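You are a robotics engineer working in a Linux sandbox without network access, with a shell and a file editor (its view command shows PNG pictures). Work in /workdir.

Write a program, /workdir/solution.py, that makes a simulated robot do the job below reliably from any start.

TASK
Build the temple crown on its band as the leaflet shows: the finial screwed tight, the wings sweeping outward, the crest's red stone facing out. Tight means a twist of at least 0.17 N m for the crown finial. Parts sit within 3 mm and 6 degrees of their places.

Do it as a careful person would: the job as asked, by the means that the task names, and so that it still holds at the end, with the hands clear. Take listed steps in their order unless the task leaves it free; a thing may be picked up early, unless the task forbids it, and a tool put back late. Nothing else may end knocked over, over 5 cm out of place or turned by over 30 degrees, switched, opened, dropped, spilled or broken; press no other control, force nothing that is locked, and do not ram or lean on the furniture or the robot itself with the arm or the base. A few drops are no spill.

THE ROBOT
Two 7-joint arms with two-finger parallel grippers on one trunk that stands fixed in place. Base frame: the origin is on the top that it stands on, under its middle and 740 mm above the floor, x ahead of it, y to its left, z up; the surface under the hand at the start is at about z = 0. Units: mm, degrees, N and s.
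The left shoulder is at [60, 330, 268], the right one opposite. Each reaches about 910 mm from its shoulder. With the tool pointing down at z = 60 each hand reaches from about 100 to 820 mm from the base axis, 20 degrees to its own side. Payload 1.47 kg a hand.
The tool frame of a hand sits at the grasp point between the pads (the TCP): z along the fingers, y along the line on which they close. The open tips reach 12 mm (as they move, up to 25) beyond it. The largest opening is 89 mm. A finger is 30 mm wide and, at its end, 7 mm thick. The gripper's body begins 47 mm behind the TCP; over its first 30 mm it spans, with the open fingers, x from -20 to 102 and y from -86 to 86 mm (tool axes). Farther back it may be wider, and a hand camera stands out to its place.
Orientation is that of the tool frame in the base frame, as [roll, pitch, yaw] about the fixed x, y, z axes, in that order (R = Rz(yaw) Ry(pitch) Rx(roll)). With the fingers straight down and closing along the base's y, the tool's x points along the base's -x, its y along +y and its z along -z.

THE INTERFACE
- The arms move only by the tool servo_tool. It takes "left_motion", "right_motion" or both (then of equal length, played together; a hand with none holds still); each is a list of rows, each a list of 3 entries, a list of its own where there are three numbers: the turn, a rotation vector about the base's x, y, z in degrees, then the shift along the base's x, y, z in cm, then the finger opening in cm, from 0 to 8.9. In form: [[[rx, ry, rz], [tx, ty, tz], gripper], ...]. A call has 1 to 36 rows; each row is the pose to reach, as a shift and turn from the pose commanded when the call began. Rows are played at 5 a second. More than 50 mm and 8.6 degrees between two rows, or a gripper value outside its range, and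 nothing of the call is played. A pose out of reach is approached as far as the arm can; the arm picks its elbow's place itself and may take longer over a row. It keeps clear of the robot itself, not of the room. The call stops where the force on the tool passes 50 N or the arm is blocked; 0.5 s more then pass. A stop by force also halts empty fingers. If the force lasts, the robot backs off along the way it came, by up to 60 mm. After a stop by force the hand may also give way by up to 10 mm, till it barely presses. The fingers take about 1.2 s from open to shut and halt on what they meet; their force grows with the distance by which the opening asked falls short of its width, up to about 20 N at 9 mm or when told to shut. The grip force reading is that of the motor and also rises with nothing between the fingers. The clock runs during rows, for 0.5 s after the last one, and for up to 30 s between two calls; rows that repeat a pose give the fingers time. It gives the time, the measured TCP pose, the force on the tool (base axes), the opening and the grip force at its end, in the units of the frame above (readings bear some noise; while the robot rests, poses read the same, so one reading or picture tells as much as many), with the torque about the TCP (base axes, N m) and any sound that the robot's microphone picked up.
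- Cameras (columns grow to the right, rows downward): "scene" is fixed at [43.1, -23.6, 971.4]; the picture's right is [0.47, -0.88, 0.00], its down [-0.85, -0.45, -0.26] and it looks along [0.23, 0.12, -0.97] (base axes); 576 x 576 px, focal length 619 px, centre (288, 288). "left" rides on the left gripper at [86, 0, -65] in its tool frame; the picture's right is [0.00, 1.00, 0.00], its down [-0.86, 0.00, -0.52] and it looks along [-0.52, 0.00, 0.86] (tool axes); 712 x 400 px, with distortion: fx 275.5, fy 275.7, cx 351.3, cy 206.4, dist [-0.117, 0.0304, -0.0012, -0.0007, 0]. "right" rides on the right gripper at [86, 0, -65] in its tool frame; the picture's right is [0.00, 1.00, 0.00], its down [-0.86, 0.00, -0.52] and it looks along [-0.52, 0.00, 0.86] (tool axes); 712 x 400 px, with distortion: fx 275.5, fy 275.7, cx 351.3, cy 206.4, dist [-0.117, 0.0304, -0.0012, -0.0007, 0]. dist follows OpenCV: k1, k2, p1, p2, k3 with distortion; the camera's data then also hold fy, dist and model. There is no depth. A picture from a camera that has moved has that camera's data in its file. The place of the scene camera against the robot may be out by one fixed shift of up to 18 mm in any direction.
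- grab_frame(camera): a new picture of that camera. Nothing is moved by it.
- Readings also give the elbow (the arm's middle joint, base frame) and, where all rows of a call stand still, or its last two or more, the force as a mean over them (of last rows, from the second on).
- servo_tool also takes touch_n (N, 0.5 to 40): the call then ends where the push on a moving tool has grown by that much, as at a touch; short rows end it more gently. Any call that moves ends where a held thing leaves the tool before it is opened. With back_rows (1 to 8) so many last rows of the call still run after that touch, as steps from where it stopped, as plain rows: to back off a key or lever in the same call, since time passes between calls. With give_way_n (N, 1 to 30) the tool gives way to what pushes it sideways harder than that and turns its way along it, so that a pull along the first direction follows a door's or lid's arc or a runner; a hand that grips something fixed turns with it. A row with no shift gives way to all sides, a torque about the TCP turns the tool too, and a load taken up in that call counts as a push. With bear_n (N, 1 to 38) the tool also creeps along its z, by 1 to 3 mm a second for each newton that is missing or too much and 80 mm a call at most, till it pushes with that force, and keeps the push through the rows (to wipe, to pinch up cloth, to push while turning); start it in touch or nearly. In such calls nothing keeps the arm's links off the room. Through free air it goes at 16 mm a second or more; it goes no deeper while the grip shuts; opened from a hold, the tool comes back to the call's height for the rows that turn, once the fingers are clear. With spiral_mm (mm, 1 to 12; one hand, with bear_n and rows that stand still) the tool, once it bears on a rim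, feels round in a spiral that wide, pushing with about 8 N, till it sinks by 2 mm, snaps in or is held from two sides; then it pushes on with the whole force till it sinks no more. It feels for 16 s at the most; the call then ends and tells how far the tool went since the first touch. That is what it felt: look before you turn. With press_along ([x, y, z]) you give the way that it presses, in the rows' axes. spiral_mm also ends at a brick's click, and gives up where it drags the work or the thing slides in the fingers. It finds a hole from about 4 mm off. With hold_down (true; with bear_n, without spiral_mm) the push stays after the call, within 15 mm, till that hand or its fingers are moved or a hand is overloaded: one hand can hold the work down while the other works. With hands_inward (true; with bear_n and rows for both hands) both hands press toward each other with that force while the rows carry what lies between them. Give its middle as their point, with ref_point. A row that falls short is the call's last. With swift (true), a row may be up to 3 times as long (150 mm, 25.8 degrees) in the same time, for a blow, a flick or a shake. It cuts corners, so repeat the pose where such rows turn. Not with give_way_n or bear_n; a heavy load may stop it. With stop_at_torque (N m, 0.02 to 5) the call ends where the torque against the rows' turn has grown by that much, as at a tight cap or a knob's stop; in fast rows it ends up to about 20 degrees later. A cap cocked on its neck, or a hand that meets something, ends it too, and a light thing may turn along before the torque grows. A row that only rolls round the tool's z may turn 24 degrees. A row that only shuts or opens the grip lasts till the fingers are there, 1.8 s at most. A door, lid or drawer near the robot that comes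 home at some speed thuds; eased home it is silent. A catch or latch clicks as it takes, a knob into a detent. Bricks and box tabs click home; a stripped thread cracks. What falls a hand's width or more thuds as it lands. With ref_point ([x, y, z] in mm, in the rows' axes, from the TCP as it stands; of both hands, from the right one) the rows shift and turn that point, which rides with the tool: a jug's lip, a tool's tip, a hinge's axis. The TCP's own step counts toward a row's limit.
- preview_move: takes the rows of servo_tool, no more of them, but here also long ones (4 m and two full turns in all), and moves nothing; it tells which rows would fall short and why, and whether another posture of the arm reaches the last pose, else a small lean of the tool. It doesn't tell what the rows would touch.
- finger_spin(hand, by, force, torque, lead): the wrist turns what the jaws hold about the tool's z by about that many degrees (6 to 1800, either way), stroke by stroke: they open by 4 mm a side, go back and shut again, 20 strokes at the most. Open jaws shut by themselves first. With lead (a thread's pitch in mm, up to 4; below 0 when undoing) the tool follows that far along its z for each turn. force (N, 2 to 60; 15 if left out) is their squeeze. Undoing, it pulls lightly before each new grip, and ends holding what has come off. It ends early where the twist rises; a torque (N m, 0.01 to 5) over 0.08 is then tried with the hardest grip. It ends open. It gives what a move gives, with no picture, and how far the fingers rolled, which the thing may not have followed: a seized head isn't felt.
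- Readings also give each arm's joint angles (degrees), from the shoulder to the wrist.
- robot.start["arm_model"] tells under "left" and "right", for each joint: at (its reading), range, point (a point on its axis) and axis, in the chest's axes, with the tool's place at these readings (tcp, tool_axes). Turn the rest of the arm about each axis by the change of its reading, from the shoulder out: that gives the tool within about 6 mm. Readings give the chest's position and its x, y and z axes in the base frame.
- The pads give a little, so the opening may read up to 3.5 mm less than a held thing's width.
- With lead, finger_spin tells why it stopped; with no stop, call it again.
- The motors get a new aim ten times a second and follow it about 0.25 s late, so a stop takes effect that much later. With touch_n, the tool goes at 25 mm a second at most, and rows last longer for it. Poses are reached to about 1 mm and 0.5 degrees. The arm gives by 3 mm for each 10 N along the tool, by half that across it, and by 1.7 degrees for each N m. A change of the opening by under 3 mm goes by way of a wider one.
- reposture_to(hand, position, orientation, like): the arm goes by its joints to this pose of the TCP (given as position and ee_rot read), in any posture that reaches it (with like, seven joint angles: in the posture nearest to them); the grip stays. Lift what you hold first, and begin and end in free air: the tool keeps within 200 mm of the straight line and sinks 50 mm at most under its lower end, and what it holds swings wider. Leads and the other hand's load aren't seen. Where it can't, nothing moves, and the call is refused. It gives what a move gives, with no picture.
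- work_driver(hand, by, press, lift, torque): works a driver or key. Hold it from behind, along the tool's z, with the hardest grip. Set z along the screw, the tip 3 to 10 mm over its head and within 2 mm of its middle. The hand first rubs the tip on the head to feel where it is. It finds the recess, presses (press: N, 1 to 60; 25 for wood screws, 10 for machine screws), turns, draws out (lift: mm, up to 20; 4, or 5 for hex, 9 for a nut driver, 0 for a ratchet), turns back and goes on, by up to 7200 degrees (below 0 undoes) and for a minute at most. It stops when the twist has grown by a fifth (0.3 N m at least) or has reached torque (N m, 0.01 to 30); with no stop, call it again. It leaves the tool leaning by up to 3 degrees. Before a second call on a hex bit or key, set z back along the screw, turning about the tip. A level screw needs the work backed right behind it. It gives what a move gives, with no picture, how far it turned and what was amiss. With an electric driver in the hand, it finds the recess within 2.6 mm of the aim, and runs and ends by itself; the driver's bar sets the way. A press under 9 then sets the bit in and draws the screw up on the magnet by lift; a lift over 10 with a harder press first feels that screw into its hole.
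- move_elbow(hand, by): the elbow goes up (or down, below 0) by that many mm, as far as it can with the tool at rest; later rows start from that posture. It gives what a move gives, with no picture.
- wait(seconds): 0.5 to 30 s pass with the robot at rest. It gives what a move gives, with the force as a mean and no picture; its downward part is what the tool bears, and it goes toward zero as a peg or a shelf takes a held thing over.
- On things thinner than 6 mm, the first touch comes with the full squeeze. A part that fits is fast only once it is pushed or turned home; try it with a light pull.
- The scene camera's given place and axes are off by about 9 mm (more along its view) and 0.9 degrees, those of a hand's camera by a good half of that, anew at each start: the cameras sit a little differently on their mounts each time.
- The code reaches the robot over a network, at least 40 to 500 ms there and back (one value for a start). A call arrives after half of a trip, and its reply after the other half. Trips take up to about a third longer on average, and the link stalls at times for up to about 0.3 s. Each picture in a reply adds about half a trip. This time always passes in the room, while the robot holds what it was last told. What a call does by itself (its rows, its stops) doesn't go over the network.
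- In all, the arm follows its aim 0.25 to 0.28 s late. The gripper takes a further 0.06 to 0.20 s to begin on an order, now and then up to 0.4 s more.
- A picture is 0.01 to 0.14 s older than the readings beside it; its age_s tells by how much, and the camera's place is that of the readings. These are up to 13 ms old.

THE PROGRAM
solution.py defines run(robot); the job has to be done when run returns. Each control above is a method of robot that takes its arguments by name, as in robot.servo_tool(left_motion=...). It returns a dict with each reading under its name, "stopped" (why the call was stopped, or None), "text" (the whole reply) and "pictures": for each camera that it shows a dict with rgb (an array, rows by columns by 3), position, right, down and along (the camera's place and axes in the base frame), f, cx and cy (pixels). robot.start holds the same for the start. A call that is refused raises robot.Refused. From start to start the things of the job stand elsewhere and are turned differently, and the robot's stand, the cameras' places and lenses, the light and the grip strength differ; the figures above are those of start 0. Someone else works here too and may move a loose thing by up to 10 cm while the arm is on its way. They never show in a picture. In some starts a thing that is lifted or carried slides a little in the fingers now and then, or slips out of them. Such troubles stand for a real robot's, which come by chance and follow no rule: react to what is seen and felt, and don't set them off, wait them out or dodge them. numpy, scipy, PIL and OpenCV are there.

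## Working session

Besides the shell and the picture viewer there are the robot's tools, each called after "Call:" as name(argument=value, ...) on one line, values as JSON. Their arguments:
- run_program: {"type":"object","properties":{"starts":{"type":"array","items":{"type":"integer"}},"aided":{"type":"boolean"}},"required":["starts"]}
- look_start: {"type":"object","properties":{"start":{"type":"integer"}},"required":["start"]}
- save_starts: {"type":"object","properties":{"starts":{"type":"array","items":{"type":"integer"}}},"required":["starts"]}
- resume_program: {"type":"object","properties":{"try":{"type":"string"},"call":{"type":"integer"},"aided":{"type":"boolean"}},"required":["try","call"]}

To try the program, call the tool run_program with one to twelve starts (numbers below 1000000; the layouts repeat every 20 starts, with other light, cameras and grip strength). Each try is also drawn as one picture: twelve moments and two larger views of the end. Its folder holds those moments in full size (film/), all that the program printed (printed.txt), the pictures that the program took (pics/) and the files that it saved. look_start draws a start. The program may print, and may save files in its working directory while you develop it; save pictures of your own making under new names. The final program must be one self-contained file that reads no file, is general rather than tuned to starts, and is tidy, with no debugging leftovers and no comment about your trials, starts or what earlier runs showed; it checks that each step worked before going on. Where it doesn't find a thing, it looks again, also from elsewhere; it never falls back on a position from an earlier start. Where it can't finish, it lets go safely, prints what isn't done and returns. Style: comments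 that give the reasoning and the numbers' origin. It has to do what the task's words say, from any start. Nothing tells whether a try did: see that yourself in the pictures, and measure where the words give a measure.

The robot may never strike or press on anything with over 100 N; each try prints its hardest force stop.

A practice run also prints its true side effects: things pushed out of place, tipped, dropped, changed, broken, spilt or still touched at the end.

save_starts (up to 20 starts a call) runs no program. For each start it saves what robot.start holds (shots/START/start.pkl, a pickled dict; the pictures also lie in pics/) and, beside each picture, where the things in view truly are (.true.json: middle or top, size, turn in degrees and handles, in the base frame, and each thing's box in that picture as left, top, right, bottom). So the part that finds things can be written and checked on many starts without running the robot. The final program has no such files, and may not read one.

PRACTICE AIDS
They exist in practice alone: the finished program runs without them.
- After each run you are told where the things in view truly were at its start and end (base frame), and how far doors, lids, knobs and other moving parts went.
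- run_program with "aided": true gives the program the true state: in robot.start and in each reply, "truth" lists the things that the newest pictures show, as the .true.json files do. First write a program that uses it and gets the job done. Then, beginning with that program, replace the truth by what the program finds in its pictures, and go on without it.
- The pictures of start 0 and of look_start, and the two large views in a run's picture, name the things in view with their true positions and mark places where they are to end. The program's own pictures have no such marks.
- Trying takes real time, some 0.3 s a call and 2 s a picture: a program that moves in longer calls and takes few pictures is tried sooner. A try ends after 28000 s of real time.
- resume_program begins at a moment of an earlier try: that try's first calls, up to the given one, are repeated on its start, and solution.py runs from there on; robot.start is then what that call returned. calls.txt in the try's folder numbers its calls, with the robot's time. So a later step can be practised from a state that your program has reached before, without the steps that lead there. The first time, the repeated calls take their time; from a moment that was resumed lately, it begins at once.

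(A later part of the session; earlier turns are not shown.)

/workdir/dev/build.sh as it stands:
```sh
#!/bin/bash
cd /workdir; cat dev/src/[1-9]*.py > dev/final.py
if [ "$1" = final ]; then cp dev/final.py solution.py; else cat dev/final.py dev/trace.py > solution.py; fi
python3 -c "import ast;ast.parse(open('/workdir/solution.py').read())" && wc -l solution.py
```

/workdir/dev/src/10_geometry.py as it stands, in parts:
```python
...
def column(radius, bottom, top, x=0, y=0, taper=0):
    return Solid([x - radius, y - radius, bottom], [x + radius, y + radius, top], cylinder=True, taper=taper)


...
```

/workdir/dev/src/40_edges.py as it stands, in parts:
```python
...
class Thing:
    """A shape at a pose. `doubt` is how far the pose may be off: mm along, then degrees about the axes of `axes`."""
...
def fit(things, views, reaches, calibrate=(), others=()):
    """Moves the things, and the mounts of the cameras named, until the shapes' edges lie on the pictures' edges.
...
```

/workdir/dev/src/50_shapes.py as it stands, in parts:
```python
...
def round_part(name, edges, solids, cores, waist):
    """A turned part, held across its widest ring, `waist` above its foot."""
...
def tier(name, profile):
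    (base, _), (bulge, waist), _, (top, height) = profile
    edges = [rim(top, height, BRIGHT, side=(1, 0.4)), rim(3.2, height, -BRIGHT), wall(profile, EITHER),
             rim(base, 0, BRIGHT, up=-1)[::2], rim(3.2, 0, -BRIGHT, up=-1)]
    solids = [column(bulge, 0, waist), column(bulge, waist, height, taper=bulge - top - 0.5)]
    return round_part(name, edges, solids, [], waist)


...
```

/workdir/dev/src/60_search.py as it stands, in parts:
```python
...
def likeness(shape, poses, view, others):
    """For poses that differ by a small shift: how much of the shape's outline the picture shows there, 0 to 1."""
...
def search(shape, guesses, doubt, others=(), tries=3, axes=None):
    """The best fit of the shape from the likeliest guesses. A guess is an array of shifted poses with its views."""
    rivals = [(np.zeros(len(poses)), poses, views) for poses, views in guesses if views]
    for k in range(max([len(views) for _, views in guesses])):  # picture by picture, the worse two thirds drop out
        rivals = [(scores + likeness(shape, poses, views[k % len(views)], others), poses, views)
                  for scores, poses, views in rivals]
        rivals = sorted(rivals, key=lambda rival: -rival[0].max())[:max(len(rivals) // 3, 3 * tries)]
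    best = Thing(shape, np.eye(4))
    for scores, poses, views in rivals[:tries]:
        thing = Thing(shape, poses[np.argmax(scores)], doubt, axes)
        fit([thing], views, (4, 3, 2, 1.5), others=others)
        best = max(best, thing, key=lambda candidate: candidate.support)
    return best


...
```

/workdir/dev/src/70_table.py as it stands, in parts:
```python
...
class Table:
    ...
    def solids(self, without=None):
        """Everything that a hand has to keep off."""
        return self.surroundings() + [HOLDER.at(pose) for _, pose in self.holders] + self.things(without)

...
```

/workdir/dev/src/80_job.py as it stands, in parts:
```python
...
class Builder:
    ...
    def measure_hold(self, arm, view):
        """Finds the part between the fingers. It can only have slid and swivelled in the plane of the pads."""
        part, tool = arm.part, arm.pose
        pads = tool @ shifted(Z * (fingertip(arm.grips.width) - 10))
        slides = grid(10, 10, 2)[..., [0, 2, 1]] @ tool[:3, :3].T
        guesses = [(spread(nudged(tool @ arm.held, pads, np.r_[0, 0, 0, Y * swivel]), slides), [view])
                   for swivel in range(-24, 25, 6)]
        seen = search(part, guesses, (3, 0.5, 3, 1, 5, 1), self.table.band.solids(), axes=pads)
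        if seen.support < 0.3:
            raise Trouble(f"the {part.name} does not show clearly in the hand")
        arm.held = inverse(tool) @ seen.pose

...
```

```bash
cd /workdir; cat dev/trace.py dev/off.py dev/h4.py dev/v11.py dev/h2.py dev/p1.py
```

```text
# ---- dev tracing
import pickle, builtins, time, traceback
np.set_printoptions(precision=1, suppress=True, linewidth=220)
_LOG = open("log.txt", "w"); _S = dict(truth={}, n=0, clock=0, views=[])
def log(*a): builtins.print("%3d %5.0f %4.0f" % (_S['n'], _S['clock'], time.process_time()), *a, file=_LOG, flush=True)
def print(*a): builtins.print(*a); log("PRINT", *a)
_N = {'large tier': 'large crown tier', 'medium tier': 'medium crown tier', 'small tier': 'small crown tier', 'finial': 'crown finial', 'fan': 'round crown fan', 'wing': 'crown wing', 'crest': 'leaf crest', 'band': 'bedded crown band'}
def _desc(t):
    c = moved(t.pose, t.shape.middle if t.shape.name != 'band' else Z * 85)[0]; s = "%s %s tilt %.0f yaw %.0f sup %.2f" % (t.shape.name, c, angle_between(t.pose[:3, 2], Z), heading_of(t.pose[:3, 0]), t.support)
    tr = _S['truth'].get(_N.get(t.shape.name))
    if tr:
        q = min(tr, key=lambda q: np.linalg.norm(q['centre'] - c)); s += " | err %s true tilt %s yaw %s" % (c - q['centre'], q.get('tilt', 0), q['yaw'])
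    return s
def _wrap(cls, name, after=None, before=None):
    f = getattr(cls, name)
    def g(self, *a, **k):
        if before: before(self, *a, **k)
        try: r = f(self, *a, **k)
        except Trouble as e:
            if not getattr(e, 'said', 0): e.said = 1; log("TROUBLE in", name, e)
            raise
        if after: after(self, r, *a, **k)
        return r
    setattr(cls, name, g)
class _Robot:
    def __init__(s, r): s.r = r; s.start = r.start; s.Refused = r.Refused; s.note(r.start)
    def note(s, rep):
        T = {}
        for t in rep.get('truth') or []: T.setdefault(t['name'], []).append(t)
        _S['truth'].update(T); _S['clock'] = rep.get('clock', _S['clock'])
    def __getattr__(s, name):
        def f(**k):
            rep = getattr(s.r, name)(**k); _S['n'] += 1; s.note(rep); tx = rep['text']
            opts = {a: b for a, b in k.items() if 'motion' not in a}
            if name == 'preview_move':
                if 'short' in tx: log('    preview', tx[:200])
            elif name not in ('grab_frame', 'move_elbow'):
                h = k.get('hand') or ('left' if 'left_motion' in k else 'right')
                extra = [l.replace('the force on the tool changed by as much as was asked; the commanded pose is now the measured one', 'touch') for l in tx.splitlines() if not l.startswith(('left_', 'right_', 'clock', 'chest', 'truth')) and l.strip() and 'joints allow' not in l]
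                if rep['stopped'] or name == 'finger_spin' or 'spiral_mm' in k or any(w in tx for w in ('reach', 'sound', 'heard', 'short')):
                    log("   ", name, h, opts, np.array(rep[h + '_position']), 'w', rep[h + '_width'], 'F', rep[h + '_contact_force'], '|', ' / '.join(extra)[:420])
            return rep
        return f
def _keep(arm, v):
    if v is not None and not hasattr(v, 'k'):
        v.k = len(_S['views']); _S['views'].append(dict({k: x for k, x in v.picture.items() if k != 'rgb'}, jpg=cv2.imencode('.png', v.picture['rgb'])[1], side=arm.side, tool=v.tool, width=arm.width, hiders=[(s.low, s.high, s.cylinder, s.frame) for s in v.hiders], n=_S['n'], truth=dict(_S['truth']), held=(arm.part.name, arm.held.copy(), arm.grips.width) if arm.part else None, other=(arm.partner.part.name, arm.partner.held.copy(), arm.partner.pose) if arm.partner.part else None))
_wrap(Arm, 'look', _keep)
_wrap(Arm, 'look_at', lambda s, r, *a: r is None and log('no view', s.side, a[:4]))
_wrap(Arm, 'travel', None)
_wrap(Table, 'find_band', lambda s, r, v: log(_desc(s.band), 'board', place(s.board.pose), '%.2f' % s.board.support, [np.r_[place(a.mount_error), turn_of(a.mount_error)] for a in s.arms]))
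_wrap(Table, 'find_parts', lambda s, r, v: [log('  found', _desc(t)) for t in s.loose], lambda s, v: log('find_parts views', [x.k for x in v]))
_wrap(Table, 'refit_band', lambda s, r, v, *a: log('  refit', r, [x.k for x in v], _desc(s.band)))
_wrap(Table, 'find_at_seat', lambda s, r, v: log('  at seat', r and (_desc(r), 'off', place(inverse(s.band.pose @ STEPS[len(s.mounted)][1]) @ r.pose))))
def _plan(s, r, things, goals):
    part = things[0].shape
    if r is None: return log('PLAN none', part.name)
    sc, arm, t, spin, G, g, _ = r; T = t.pose @ spin @ g
    log('PLAN', part.name, arm.side, '%.1f w%.0f' % (sc, G.width), 'grip', place(g), 'z', g[:3, 2].round(2).tolist(), 'x', g[:3, 0].round(2).tolist(), 'tool', place(T), 'heading %.0f' % heading_of(T[:3, 0]), arm.chain.solve(T[None])[0][0].round())
_wrap(Builder, 'plan', _plan)
_wrap(Builder, 'pick', lambda s, r, p: log('  picked w', p.arm.width, 'view', len(_S['views']) - 1))
def _mh(s, r, arm, v):
    d = arm.held @ inverse(_S['held']); t = Thing(arm.part, arm.pose @ arm.held); t.support = _S['last'].support
    log('  held view', v.k, 'foot moved', place(arm.held) - place(_S['held']), 'turn', turn_of(d), _desc(t))
_wrap(Builder, 'measure_hold', _mh, lambda s, arm, v: _S.update(held=arm.held.copy()))
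_search = search
def search(*a, **k): _S['last'] = r = _search(*a, **k); return r
_fit = fit
def fit(things, views, *a, **k):
    _fit(things, views, *a, **k)
    if traceback.extract_stack(limit=2)[0].name == 'pick': log('  hover', _desc(things[0]))
_wrap(Builder, 'insert', lambda s, r, arm, goal, depth: log('  inserted off', place(arm.pose @ arm.held) - place(goal), 'F', arm.reading('contact_force'), arm.reading('joint angles').round()))
for _n in ('seat', 'show', 'choose', 'tighten', 'put_down', 'detour', 'bring', 'check_seat', 'step'): _wrap(Builder, _n)
_run = run
def run(robot):
    _init = Builder.__init__
    def init(s, r): _init(s, r); _S['b'] = s
    Builder.__init__ = init
    try: _run(_Robot(robot))
    except Exception: log(traceback.format_exc()); raise
    finally:
        b = _S['b']; pickle.dump(dict(views=_S['views'], mounts={a.side: a.mount_error for a in b.arms}, band=b.table.band and b.table.band.pose, board=b.table.board and b.table.board.pose), open('trace.pkl', 'wb')); log('END')
# offline helpers
import pickle,glob,time,sys
for f in sorted(glob.glob('/workdir/dev/src/[1-9]*.py')): exec(compile(open(f).read(),f,'exec'))
np.set_printoptions(precision=2,suppress=True,linewidth=200)
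class FA:
    def __init__(s,side): s.side=side; s.mount_error=np.eye(4)
def mkview(p,a,tool,w): return View(p,a,tool,[s.at(tool) for s in PALM[:2]+finger_solids(w)])
def load(run):
    d=pickle.load(open(run+'/data.pkl','rb')); A={h:FA(h) for h in('left','right')}
    V=[mkview(p,A[p['side']],shifted(-p.get('bias',np.zeros(3)))@p['tool'],p['width']) for p in d['views']]
    T={}
    for t in d['truth']: T.setdefault(t['name'],[]).append(t)
    for n,t in d['start'].items():
        if len(T.get(n,[]))<len(t): T[n]=t
    return V,A,T
def draw(v,things,box=None,sc=3,reach=2,others=(),size=None):
    im=cv2.resize(v.picture['rgb'],None,fx=sc,fy=sc,interpolation=cv2.INTER_CUBIC)
    for t in things:
        P,r,o,f=match_edges(t,v,reach,others)
        for u,oo,ff in zip(v.project(P),o,f):
            c=(0,255,0) if ff>.3 and abs(oo)<.7 else (255,255,0) if ff>.3 else (0,128,255)
            cv2.circle(im,tuple(((u+.5)*sc*16-8).astype(int)),14,c,-1,cv2.LINE_AA,4)
    if box is not None:
        c,half=box; u=v.project(np.array(c,float)); d=np.linalg.norm(c-place(v.camera)); h=int(half*275/d*sc)
        im=cv2.getRectSubPix(im,(2*h,2*h),tuple(((u+.5)*sc).astype(float)))
        im=cv2.resize(im,(size or 400,)*2,interpolation=cv2.INTER_AREA if 2*h>(size or 400) else cv2.INTER_CUBIC)
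    return im[::-1,::-1]
def save(n,ims,cols):
    ims=list(ims)
    while len(ims)%cols: ims.append(ims[0]*0)
    cv2.imwrite(f'/workdir/view/{n}.png',np.vstack([np.hstack(ims[i:i+cols]) for i in range(0,len(ims),cols)])[:,:,::-1])
RUNS=[r for r in sorted(glob.glob('/workdir/runs/01[01]_start*')) if not r.endswith('t5')]
def cal(a): return np.r_[place(a.mount_error),turn_of(a.mount_error)]

def calibrated(run):
    V,A,T=load(run); t=T['bedded crown band'][0]; b=T['red work board'][0]
    band=Thing(BAND,shifted([*t['centre'][:2],0])@turned(Z*t['yaw']),(3,3,0,0,0,3)); board=Thing(BOARD,shifted([*b['centre'][:2],0]),(3,3,0,0,0,1))
    fit([band,board],V,(12,8,5,3,2,1.5,1.5),list(A.values())); return V,A,T,band,board
def old(run,name,A):
    p=pickle.load(open(f'/workdir/runs/{run}/{name}.pkl','rb'))
    if 'tools' in p:
        Ts={}
        for h,(t,R) in p['tools'].items(): M=shifted(t); M[:3,:3]=R; Ts[h]=M
        h=min(Ts,key=lambda h:np.linalg.norm(place(Ts[h]@CAMERA_MOUNT)-p['position'])); v=mkview(p,A[h],Ts[h],p['widths'][h]); v.tools=Ts; return v
    C=shifted(p['position']); C[:3,:3]=Rotation.from_matrix(np.array([p['right'],p['down'],p['along']]).T).as_matrix()
    return lambda h: mkview(p,A[h],C@inverse(CAMERA_MOUNT),89)
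def rect(v,o,ex,ey,w,h,res):
    u,vv=np.meshgrid(np.arange(-w/2,w/2,1/res),np.arange(h/2,-h/2,-1/res))
    uv=v.project(np.array(o)+u[...,None]*np.array(ex)+vv[...,None]*np.array(ey)).astype('f4')
    return cv2.remap(v.picture['rgb'],uv[...,0],uv[...,1],cv2.INTER_CUBIC)
def gridim(im,w,h,res,step=10):
    im=im.copy()
    for u in np.arange(-(w//2//step)*step,w/2,step):
        for v in np.arange(-(h//2//step)*step,h/2,step):
            cv2.drawMarker(im,(int(round((u+w/2)*res)),int(round((h/2-v)*res))),(0,255,255) if u and v else (0,255,0),cv2.MARKER_CROSS,5)
    return im

def cal13():
    D={}; C=pickle.load(open('/workdir/dev/cal13.pkl','rb'))
    for r in C:
        V,A,T=load('/workdir/runs/'+r)
        for h in A: A[h].mount_error=C[r][h]
        D[r]=V,A,T
    return D
BAND=band_shape([]); ROUND_BAND=band_shape([],False)
NM={'large crown tier':LARGE,'medium crown tier':MEDIUM,'small crown tier':SMALL,'crown finial':FINIAL,'round crown fan':FAN,'crown wing':WING,'leaf crest':CREST}
def trace(run):
    d=pickle.load(open(f'/workdir/runs/{run}/trace.pkl','rb')); A={h:FA(h) for h in('left','right')}
    for h in A: A[h].mount_error=d['mounts'][h]; A[h].shoulder=np.array([60,330 if h=='left' else -330,268.]); A[h].column=column(52,0,330,*A[h].shoulder[:2])
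    V=[]
    for p in d['views']:
        p['rgb']=cv2.imdecode(p['jpg'],1); v=View(p,A[p['side']],p['tool'],[Solid(*h) for k,h in enumerate(p['hiders']) if not (run<'016' and k in (4,5))]); v.truth=p['truth']; V.append(v)
    tb=Table(list(A.values())); tb.board=Thing(BOARD,d['board']); tb.band=Thing(BAND,d['band']) if d['band'] is not None else None
    return V,tb
def tpose(t):
    p=NM[t['name']]; return shifted(t['centre'])@turned(Z*t['yaw'])@shifted(-p.middle)
exec(open('/workdir/dev/h2.py').read().split("if __name__")[0])
def data():
    D=cal13()
    for r in D:
        V,A,T=D[r]
        for h in A: A[h].column=column(52,0,330,60,330 if h=='left' else -330)
        tb=Table(list(A.values())); t=T['bedded crown band'][0]; tb.band=Thing(BAND,shifted([*t['centre'][:2],0])@turned(Z*t['yaw'])); tb.board=Thing(BOARD,shifted([*T['red work board'][0]['centre'][:2],0]))
        yield r,V,tb,T
    V,tb=trace('015_start7'); yield '015_7',V[:18],tb,V[17].truth
    V,tb=trace('015_start12'); yield '015_12',V[32:50],tb,V[49].truth
if __name__=='__main__':
  for r,views,self,T in data():
    area = moved(self.board.pose, grid(240, 350, 2.5) + [-25, 0, 25])
    known = self.band.solids() + self.surroundings()[2:] + MAST + [arm.column for arm in self.arms]
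    spots = np.array(busy_spots([view for view in views if place(view.camera)[2] > 300], area, known, 45)); print(r,len(views),len(spots))
    for n,p in NM.items():
        for t in T[n]:
            d=np.abs(spots[:,:2]-t['centre'][:2]).max(1); k=d.argmin(); s='  %s spot #%d d %.0f'%(p.name,k,d[k])
            if p.flat:
                others=self.things(); near=best_views(views,spots[k]*[1,1,0]+Z*t['centre'][2],others,6); th=Thing(p,tpose(t),PLATE_DOUBT); fit([th],near,(4,3,2,1.5),others=others)
                P=self.rested(p,p.postures[0][3],grid(27,27,3)+spots[k]); l=likeness(p,P,near[:3],others)
                s+=' views %s true sup %.2f like %.2f off %s'%([(views.index(v),int(np.linalg.norm(place(v.camera)-t['centre']))) for v in near],th.support,l.max(),(place(P[l.argmax()])-place(tpose(t))).round())
            if p.flat or d[k]>15 or k>20: print(s)
exec(open('/workdir/dev/h4.py').read().split("if __name__=='__main__':\n  for")[0])
for r,V,tb,T in list(data())[int(sys.argv[1])::2]:
    t0=time.time(); tb.find_parts(V); out=[]
    for t in tb.loose:
        c=moved(t.pose,t.shape.middle)[0]; q=min(T[[n for n in NM if NM[n] is t.shape][0]],key=lambda q:np.linalg.norm(q['centre']-c))
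        out.append('%s %.1f/%.2f%s'%(t.shape.name[:3],np.linalg.norm(c-q['centre']),t.support,' y%.0f'%heading_of(t.pose[:3,0]) if t.shape is CREST else ''))
    print(r[4:],len(tb.loose),'%.0fs'%(time.time()-t0),' | '.join(out),flush=True)
exec(open('/workdir/dev/off.py').read())
def desc(t,T):
    c=moved(t.pose,t.shape.middle)[0]; q=min(T[[n for n in NM if NM[n] is t.shape][0]],key=lambda q:np.linalg.norm(q['centre']-c))
    return '%s err %s tilt %.0f yaw %.0f sup %.2f'%(t.shape.name,(c-q['centre']).round(1),angle_between(t.pose[:3,2],Z),heading_of(t.pose[:3,0]),t.support)
if __name__=='__main__':
  run,a,b,m=sys.argv[1],int(sys.argv[2]),int(sys.argv[3]),int(sys.argv[4])
  V,tb=trace(run); tb.mounted=STEPS[:m]; tb.band.shape=band_shape(tb.mounted); t0=time.time()
  tb.find_parts(V[a:b]); print(run,time.time()-t0)
  for t in tb.loose: print('  ',desc(t,V[b-1].truth))
exec(open('/workdir/dev/off.py').read())
import json
NAMES={'large crown tier':LARGE,'medium crown tier':MEDIUM,'small crown tier':SMALL,'crown finial':FINIAL,'round crown fan':FAN,'crown wing':WING,'leaf crest':CREST}
class R: pass
def truth(k):
    T={}
    for f in glob.glob(f'shots/{k}/**/*scene*.true.json',recursive=True):
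        j=json.load(open(f)); j=j if isinstance(j,list) else j.get('things') or j.get('truth')
        for t in j: T.setdefault(t['name'],[]).append(t)
    return T
def setup(k,bandpose=None):
    r=R(); r.start=pickle.load(open(f'shots/{k}/start.pkl','rb')); b=Builder(r); T=truth(k); tb=b.table
    for a in b.arms:
        g=shifted(a.shoulder*[1,1,0]+[170,440*a.outward,290])@pointing(30*a.outward,0)
        a.reply=dict(a.reply); a.reply[a.side+'_position']=place(g); a.reply[a.side+'_ee_rot']=Rotation.from_matrix(g[:3,:3]).as_euler('xyz',degrees=True); a.reply[a.side+'_joint angles']=a.chain.solve(g[None])[0][0]
    t=T['bedded crown band'][0]; tb.band=Thing(BAND,shifted([*t['centre'][:2],0])@turned(Z*t['yaw']) if bandpose is None else bandpose); tb.board=Thing(BOARD,shifted([*T['red work board'][0]['centre'][:2],0]))
    for n,p in NAMES.items():
        for t in T[n]:
            P=shifted(t['centre'])@turned(-Y*t.get('tilt',0))@turned(Z*t['yaw']*p.flat)@shifted(-p.middle)
            tb.loose.append(Thing(p,P))
            if p.flat: tb.holders.append((p,P))
    return b
def simulate(b,steps=range(8)):
    tb=b.table; out=''
    for i,(part,seat) in enumerate(STEPS):
        t0=time.time(); p=None
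        if i in steps:
          p=(b.options([t for t in tb.loose if t.shape is part],tb.band.pose@raised(seat,7.5*(part is FINIAL))@part.spins)+[None])[0]
          if p is None: out+=' | NONE '+part.name
          else:
            _,arm,th,spin,G,g,_=p; T=th.pose@spin@g
            m1=arm.merit(T[None],hand_points(G.approach,G.width),tb.solids(without=th))[0]; m2=arm.merit(tb.band.pose@raised(seat,7.5*(part is FINIAL))@part.spins@g,hand_points(G.width),tb.solids(without=th)).max()
            out+=' | %s%s t%+.0f %.0f/%.0f %.0fs'%(arm.side[0],'(%.0f,%.0f,%.0f)h%.0f'%(*moved(g,Z*(fingertip(G.width)-11))[0],heading_of(g[:3,0])) if part.flat else '',np.degrees(np.arctan2(g[2,0],-g[2,2])),m1,m2,time.time()-t0)
        tb.loose.remove(p.thing if p else [t for t in tb.loose if t.shape is part][0]); tb.mounted.append((part,seat)); tb.band.shape=band_shape(tb.mounted)
    return out
if __name__=='__main__':
    for k in range(int(sys.argv[1]),20,2): print('%2d'%k,simulate(setup(k),range(4,8)),flush=True)
```

```bash
cd /workdir; python3 - <<'E'
import re
def sub(f,a,b):
    s=open(f).read(); assert s.count(a)==1,(f,a,s.count(a)); open(f,'w').write(s.replace(a,b))
sub('dev/src/60_search.py','''    for k in range(max([len(views) for _, views in guesses])):  # picture by picture, the worse two thirds drop out
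        rivals = [(scores + likeness(shape, poses, views[k % len(views)], others), poses, views)
                  for scores, poses, views in rivals]
        rivals = sorted(rivals, key=lambda rival: -rival[0].max())[:max(len(rivals) // 3, 3 * tries)]
''','''    for k in range(max([len(views) for _, views in guesses])):
        rivals = sorted([(scores + likeness(shape, poses, views[k % len(views)], others), poses, views)
                         for scores, poses, views in rivals], key=lambda rival: -rival[0].max())
        if k:  # one picture may mislead; from the second on, the worse two thirds drop out with each
            rivals = rivals[:max(len(rivals) // 3, 3 * tries)]
''')
sub('dev/src/50_shapes.py',"return round_part(name, edges, solids, [], waist)","return round_part(name, edges, solids, [column(top, 0, height)], waist)")
sub('dev/src/80_job.py','''        seen = search(part, guesses, (3, 0.5, 3, 1, 5, 1), self.table.band.solids(), axes=pads)
        if seen.support < 0.3:
''','''        slid = search(part, guesses, (3, 0.5, 3, 1, 5, 1), others, axes=pads)
        # One picture tells little about depth, so the part counts as having slid only if that fits clearly better.
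        seen = Thing(part, tool @ arm.held, (0.4, 0.2, 0.4, 0.5, 1.5, 0.5), pads)
        fit([seen], [view], (3, 2, 1.5), others=others)
        if seen.support < 0.8 * slid.support:
            seen = slid
        if seen.support < 0.3:
''')
sub('dev/src/80_job.py',"part, tool = arm.part, arm.pose\n","part, tool, others = arm.part, arm.pose, self.table.band.solids()\n")
E
(python3 dev/v11.py 0 > /tmp/a.txt & python3 dev/v11.py 1 > /tmp/b.txt; wait); cat /tmp/a.txt /tmp/b.txt
```

```text
start3 8 33s lar 0.4/0.83 | med 0.7/0.63 | sma 0.6/0.75 | fin 0.4/0.60 | fan 0.3/0.63 | win 1.1/0.76 | win 0.6/0.74 | cre 1.1/0.79 y-89
start16 8 27s lar 0.5/0.72 | med 0.3/0.76 | sma 0.5/0.66 | fin 1.1/0.59 | fan 0.6/0.67 | win 0.3/0.72 | win 0.4/0.70 | cre 0.5/0.71 y-89
12 6 191s lar 0.5/0.62 | med 0.6/0.76 | sma 1.1/0.52 | fin 0.9/0.60 | win 1.4/0.63 | cre 1.1/0.65 y-90
start7 8 31s lar 0.4/0.67 | med 0.8/0.65 | sma 0.4/0.79 | fin 1.3/0.56 | fan 0.9/0.62 | win 1.4/0.77 | win 0.8/0.72 | cre 1.6/0.73 y-89
7 8 29s lar 0.4/0.75 | med 1.0/0.67 | sma 0.4/0.80 | fin 0.6/0.59 | fan 0.5/0.72 | win 0.3/0.77 | win 0.4/0.78 | cre 1.1/0.76 y-90
```

```bash
cd /workdir; dev/build.sh
```

```text
1499 solution.py
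```

Call:
run_program(starts=[7,3,16,1], aided=true)

```text
start 7: the program crashed; ended at 1283 s after 637 calls; force stops 0; side effects: crown crest is still touched; picture: runs/016_start7/film.png
truly, at the start (base frame, mm): bedded crown band middle [260.0, -50.0, 85.0], turned -90.0 degrees; large crown tier middle [445.0, -58.0, 28.0], turned 45.0 degrees; medium crown tier middle [137.0, 101.0, 14.0], turned 62.0 degrees; small crown tier middle [352.0, 63.0, 24.0], turned 156.0 degrees; round crown fan middle [355.0, -250.0, 60.0], turned -90.0 degrees; leaf crest middle [195.0, -250.0, 48.0], turned -90.0 degrees; crown wing middle [275.0, -205.0, 46.0], turned -90.0 degrees; crown wing middle [275.0, -305.0, 46.0], turned -90.0 degrees; crown finial middle [163.0, 236.0, 33.0], turned -48.0 degrees; crown leaflet middle [604.0, 3.0, 133.0], turned -89.0 degrees; red work board middle [320.0, -50.0, 13.0], turned -90.0 degrees; yellow polishing cloth middle [541.0, 341.0, 20.0]; washing basket middle [385.0, 394.0, 30.0], turned -90.0 degrees; blue work t-shirt middle [299.0, 391.0, 50.0]; folded blue t-shirt middle [346.0, -536.0, 29.0], turned -89.0 degrees; folded blue t-shirt middle [359.0, -534.0, 9.0], turned -91.0 degrees
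truly, at the end (base frame, mm): bedded crown band middle [260.0, -50.0, 85.0], turned -90.0 degrees; large crown tier middle [261.0, -50.0, 81.0], turned -1.0 degrees; medium crown tier middle [260.0, -49.0, 110.0], turned 16.0 degrees; small crown tier middle [260.0, -51.0, 135.0], turned 95.0 degrees; round crown fan middle [300.0, -50.0, 94.0], turned 90.0 degrees; leaf crest middle [330.0, 60.0, 265.0], turned 0.0 degrees; crown wing middle [260.0, -102.0, 80.0], turned -90.0 degrees; crown wing middle [260.0, 3.0, 80.0], turned 90.0 degrees; crown finial middle [260.0, -50.0, 168.0], turned -38.0 degrees; red work board middle [320.0, -50.0, 13.0], turned -90.0 degrees; crown leaflet middle [604.0, 3.0, 133.0], turned -89.0 degrees; folded blue t-shirt middle [346.0, -536.0, 29.0], turned -89.0 degrees; folded blue t-shirt middle [359.0, -534.0, 9.0], turned -91.0 degrees; blue work t-shirt middle [299.0, 391.0, 50.0]; washing basket middle [385.0, 394.0, 30.0], turned -90.0 degrees
truly, parts that move: red gift box inner wall turns from 90 (shut) to 0 (open) degrees: -0 at the start, -0 to -0 on the way, -0 at the end; red gift box wall top turns from 90 (shut) to 0 (open) degrees: -0 at the start, -0 to -0 on the way, -0 at the end
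wing: the left arm fell short of its goal
wing: the left arm fell short of its goal
wing: the left arm fell short of its goal
crest: there is no room for the hand as it holds the crest
crest: there is no room for the hand as it holds the crest
crest: there is no room for the hand as it holds the crest
crest: there is no room for the hand as it holds the crest
crest: there is no room for the hand as it holds the crest
crest: there is no room for the hand as it holds the crest
Traceback (most recent call last):
  File "solution.py", line 1496, in run
    try: _run(_Robot(robot))
         ~~~~^^^^^^^^^^^^^^^
  File "solution.py", line 1414, in run
    builder.clear_hands()
    ~~~~~~~~~~~~~~~~~~~^^
  File "solution.py", line 1387, in clear_hands
    self.put_down(arm, self.table.rests(arm.part))
    ~~~~~~~~~~~~~^^^^^^^^^^^^^^^^^^^^^^^^^^^^^^^^^
  File "solution.py", line 1436, in g
    try: r = f(self, *a, **k)
             ~^^^^^^^^^^^^^^^
  File "solution.py", line 1294, in put_down
    best, _ = self.bring(arm, rests, depth + 25)
              ~~~~~~~~~~^^^^^^^^^^^^^^^^^^^^^^^^
  File "solution.py", line 1436, in g
    try: r = f(self, *a, **k)
             ~^^^^^^^^^^^^^^^
  File "solution.py", line 1240, in bring
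    best = self.choose(arm, goals)
  File "solution.py", line 1436, in g
    try: r = f(self, *a, **k)
             ~^^^^^^^^^^^^^^^
  File "solution.py", line 1218, in choose
    raise Trouble(f"there is no room for the hand as it holds the {arm.part.name}")
<run_path>.Trouble: there is no room for the hand as it holds the crest

start 3: the program ran to its end; ended at 1310 s after 742 calls; force stops 0; side effects: none; picture: runs/016_start3/film.png
truly, at the start (base frame, mm): bedded crown band middle [336.0, 40.0, 85.0], turned -63.0 degrees; large crown tier middle [278.0, 306.0, 28.0], turned 24.0 degrees; medium crown tier middle [130.0, 140.0, 14.0], turned 134.0 degrees; small crown tier middle [268.0, 174.0, 24.0], turned -172.0 degrees; round crown fan middle [355.0, -150.0, 60.0], turned -90.0 degrees; leaf crest middle [195.0, -150.0, 48.0], turned -90.0 degrees; crown wing middle [275.0, -105.0, 46.0], turned -90.0 degrees; crown wing middle [275.0, -205.0, 46.0], turned -90.0 degrees; crown finial middle [418.0, 216.0, 33.0], turned -21.0 degrees; crown leaflet middle [610.0, -25.0, 133.0], turned -90.0 degrees; yellow polishing cloth middle [541.0, 441.0, 20.0]; washing basket middle [385.0, 494.0, 30.0], turned -90.0 degrees; pink polishing cloth middle [539.0, 544.0, 27.0]; blue work t-shirt middle [299.0, 490.0, 50.0]; red work board middle [320.0, 50.0, 13.0], turned -90.0 degrees; folded blue t-shirt middle [345.0, -436.0, 29.0], turned -90.0 degrees
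truly, at the end (base frame, mm): bedded crown band middle [336.0, 40.0, 85.0], turned -63.0 degrees; large crown tier middle [336.0, 41.0, 81.0], turned -146.0 degrees; medium crown tier middle [337.0, 40.0, 110.0], turned 87.0 degrees; small crown tier middle [336.0, 41.0, 135.0], turned 169.0 degrees; round crown fan middle [355.0, -150.0, 60.0], turned -90.0 degrees; leaf crest middle [195.0, -150.0, 48.0], turned -90.0 degrees; crown wing middle [275.0, -105.0, 46.0], turned -90.0 degrees; crown wing middle [275.0, -205.0, 46.0], turned -90.0 degrees; crown finial middle [336.0, 40.0, 168.0], turned -10.0 degrees; wooden cloth tray middle [355.0, 695.0, 10.0], turned 0.0 degrees; blue work t-shirt middle [299.0, 490.0, 50.0]; washing basket middle [385.0, 494.0, 30.0], turned -90.0 degrees; folded blue t-shirt middle [345.0, -436.0, 29.0], turned -90.0 degrees
finial: the finial is no longer where it was
fan: no hand can get the fan to its place
fan: no hand can get the fan to its place
fan: no hand can get the fan to its place
fan: no hand can get the fan to its place
fan: no hand can get the fan to its place
fan: no hand can get the fan to its place
Not done: fan, wing, wing, crest

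start 16: the program ran to its end; ended at 1633 s after 715 calls; force stops 0; side effects: none; picture: runs/016_start16/film.png
truly, at the start (base frame, mm): bedded crown band middle [382.0, -89.0, 85.0], turned 80.0 degrees; large crown tier middle [163.0, -74.0, 28.0], turned -96.0 degrees; medium crown tier middle [274.0, 41.0, 26.0], turned -99.0 degrees; small crown tier middle [426.0, 201.0, 24.0], turned -7.0 degrees; round crown fan middle [355.0, -250.0, 60.0], turned -90.0 degrees; leaf crest middle [195.0, -250.0, 48.0], turned -90.0 degrees; crown wing middle [275.0, -205.0, 46.0], turned -90.0 degrees; crown wing middle [275.0, -305.0, 46.0], turned -90.0 degrees; crown finial middle [244.0, 188.0, 33.0], turned -157.0 degrees; crown leaflet middle [611.0, -21.0, 133.0], turned -89.0 degrees; folded blue t-shirt middle [345.0, -536.0, 29.0], turned -90.0 degrees; folded blue t-shirt middle [359.0, -534.0, 9.0], turned -91.0 degrees; red work board middle [320.0, -50.0, 13.0], turned -90.0 degrees; yellow polishing cloth middle [541.0, 341.0, 20.0]; washing basket middle [385.0, 394.0, 30.0], turned -90.0 degrees; blue work t-shirt middle [299.0, 390.0, 50.0]
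truly, at the end (base frame, mm): bedded crown band middle [382.0, -89.0, 85.0], turned 80.0 degrees; large crown tier middle [382.0, -88.0, 81.0], turned -166.0 degrees; medium crown tier middle [382.0, -89.0, 110.0], turned -34.0 degrees; small crown tier middle [382.0, -90.0, 135.0], turned 74.0 degrees; round crown fan middle [345.0, -83.0, 94.0], turned -100.0 degrees; leaf crest middle [422.0, -95.0, 82.0], turned 80.0 degrees; crown wing middle [391.0, -37.0, 80.0], turned 81.0 degrees; crown wing middle [373.0, -141.0, 80.0], turned -100.0 degrees; crown finial middle [382.0, -89.0, 168.0], turned -47.0 degrees; folded blue t-shirt middle [345.0, -536.0, 29.0], turned -90.0 degrees; folded blue t-shirt middle [359.0, -534.0, 9.0], turned -91.0 degrees
truly, parts that move: red gift box inner wall turns from 90 (shut) to 0 (open) degrees: -0 at the start, -0 to -0 on the way, -0 at the end; red gift box wall top turns from 90 (shut) to 0 (open) degrees: -0 at the start, -0 to -0 on the way, -0 at the end
fan: the fan is not to be seen on the band
fan: the fan is not to be seen
wing: the left arm fell short of its goal
wing: the left arm fell short of its goal
The crown is built.

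start 1: the program ran to its end; ended at 1295 s after 561 calls; force stops 0; side effects: none; picture: runs/016_start1/film.png
truly, at the start (base frame, mm): bedded crown band middle [245.0, -37.0, 85.0], turned -80.0 degrees; large crown tier middle [164.0, 199.0, 28.0], turned -70.0 degrees; medium crown tier middle [451.0, -14.0, 26.0], turned -57.0 degrees; small crown tier middle [192.0, -179.0, 24.0], turned -120.0 degrees; round crown fan middle [355.0, -250.0, 60.0], turned -90.0 degrees; leaf crest middle [195.0, -250.0, 48.0], turned -90.0 degrees; crown wing middle [275.0, -205.0, 46.0], turned -90.0 degrees; crown wing middle [275.0, -305.0, 46.0], turned -90.0 degrees; crown finial middle [430.0, 226.0, 33.0], turned -70.0 degrees; crown leaflet middle [623.0, 41.0, 133.0], turned -90.0 degrees; red work board middle [320.0, -50.0, 13.0], turned -90.0 degrees; folded blue t-shirt middle [346.0, -536.0, 29.0], turned -89.0 degrees; folded blue t-shirt middle [359.0, -534.0, 9.0], turned -91.0 degrees; blue work t-shirt middle [299.0, 391.0, 50.0]; yellow polishing cloth middle [541.0, 341.0, 20.0]
truly, at the end (base frame, mm): bedded crown band middle [245.0, -37.0, 85.0], turned -80.0 degrees; large crown tier middle [245.0, -37.0, 82.0], turned -66.0 degrees; medium crown tier middle [245.0, -37.0, 111.0], turned 136.0 degrees; small crown tier middle [245.0, -37.0, 136.0], turned 114.0 degrees; round crown fan middle [355.0, -250.0, 60.0], turned -90.0 degrees; leaf crest middle [195.0, -250.0, 48.0], turned -90.0 degrees; crown wing middle [275.0, -205.0, 46.0], turned -90.0 degrees; crown wing middle [275.0, -305.0, 46.0], turned -90.0 degrees; crown finial middle [297.0, -178.0, 22.0], turned 37.0 degrees; wooden cloth tray middle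 [355.0, 595.0, 10.0], turned 0.0 degrees; folded blue t-shirt middle [346.0, -536.0, 29.0], turned -89.0 degrees; folded blue t-shirt middle [359.0, -534.0, 9.0], turned -91.0 degrees; blue work t-shirt middle [299.0, 391.0, 50.0]
truly, parts that move: red gift box inner wall turns from 90 (shut) to 0 (open) degrees: -0 at the start, -0 to -0 on the way, -0 at the end; red gift box wall top turns from 90 (shut) to 0 (open) degrees: -0 at the start, -0 to -0 on the way, -0 at the end; red gift box left front ear turns from 90 (shut) to 0 (open) degrees: -0 at the start, -0 to -0 on the way, -0 at the end
large tier: the right arm was stopped on its way: stopped in row 10 (right hand): the held thing left the tool; the commanded pose is now the measured one
finial: the finial is not to be seen on the band
finial: no hand can get the finial to its place
finial: the finial is not to be seen
finial: the finial is not to be seen
finial: the finial is not to be seen
finial: no hand can get the finial to its place
Not done: finial, fan, wing, wing, crest
```

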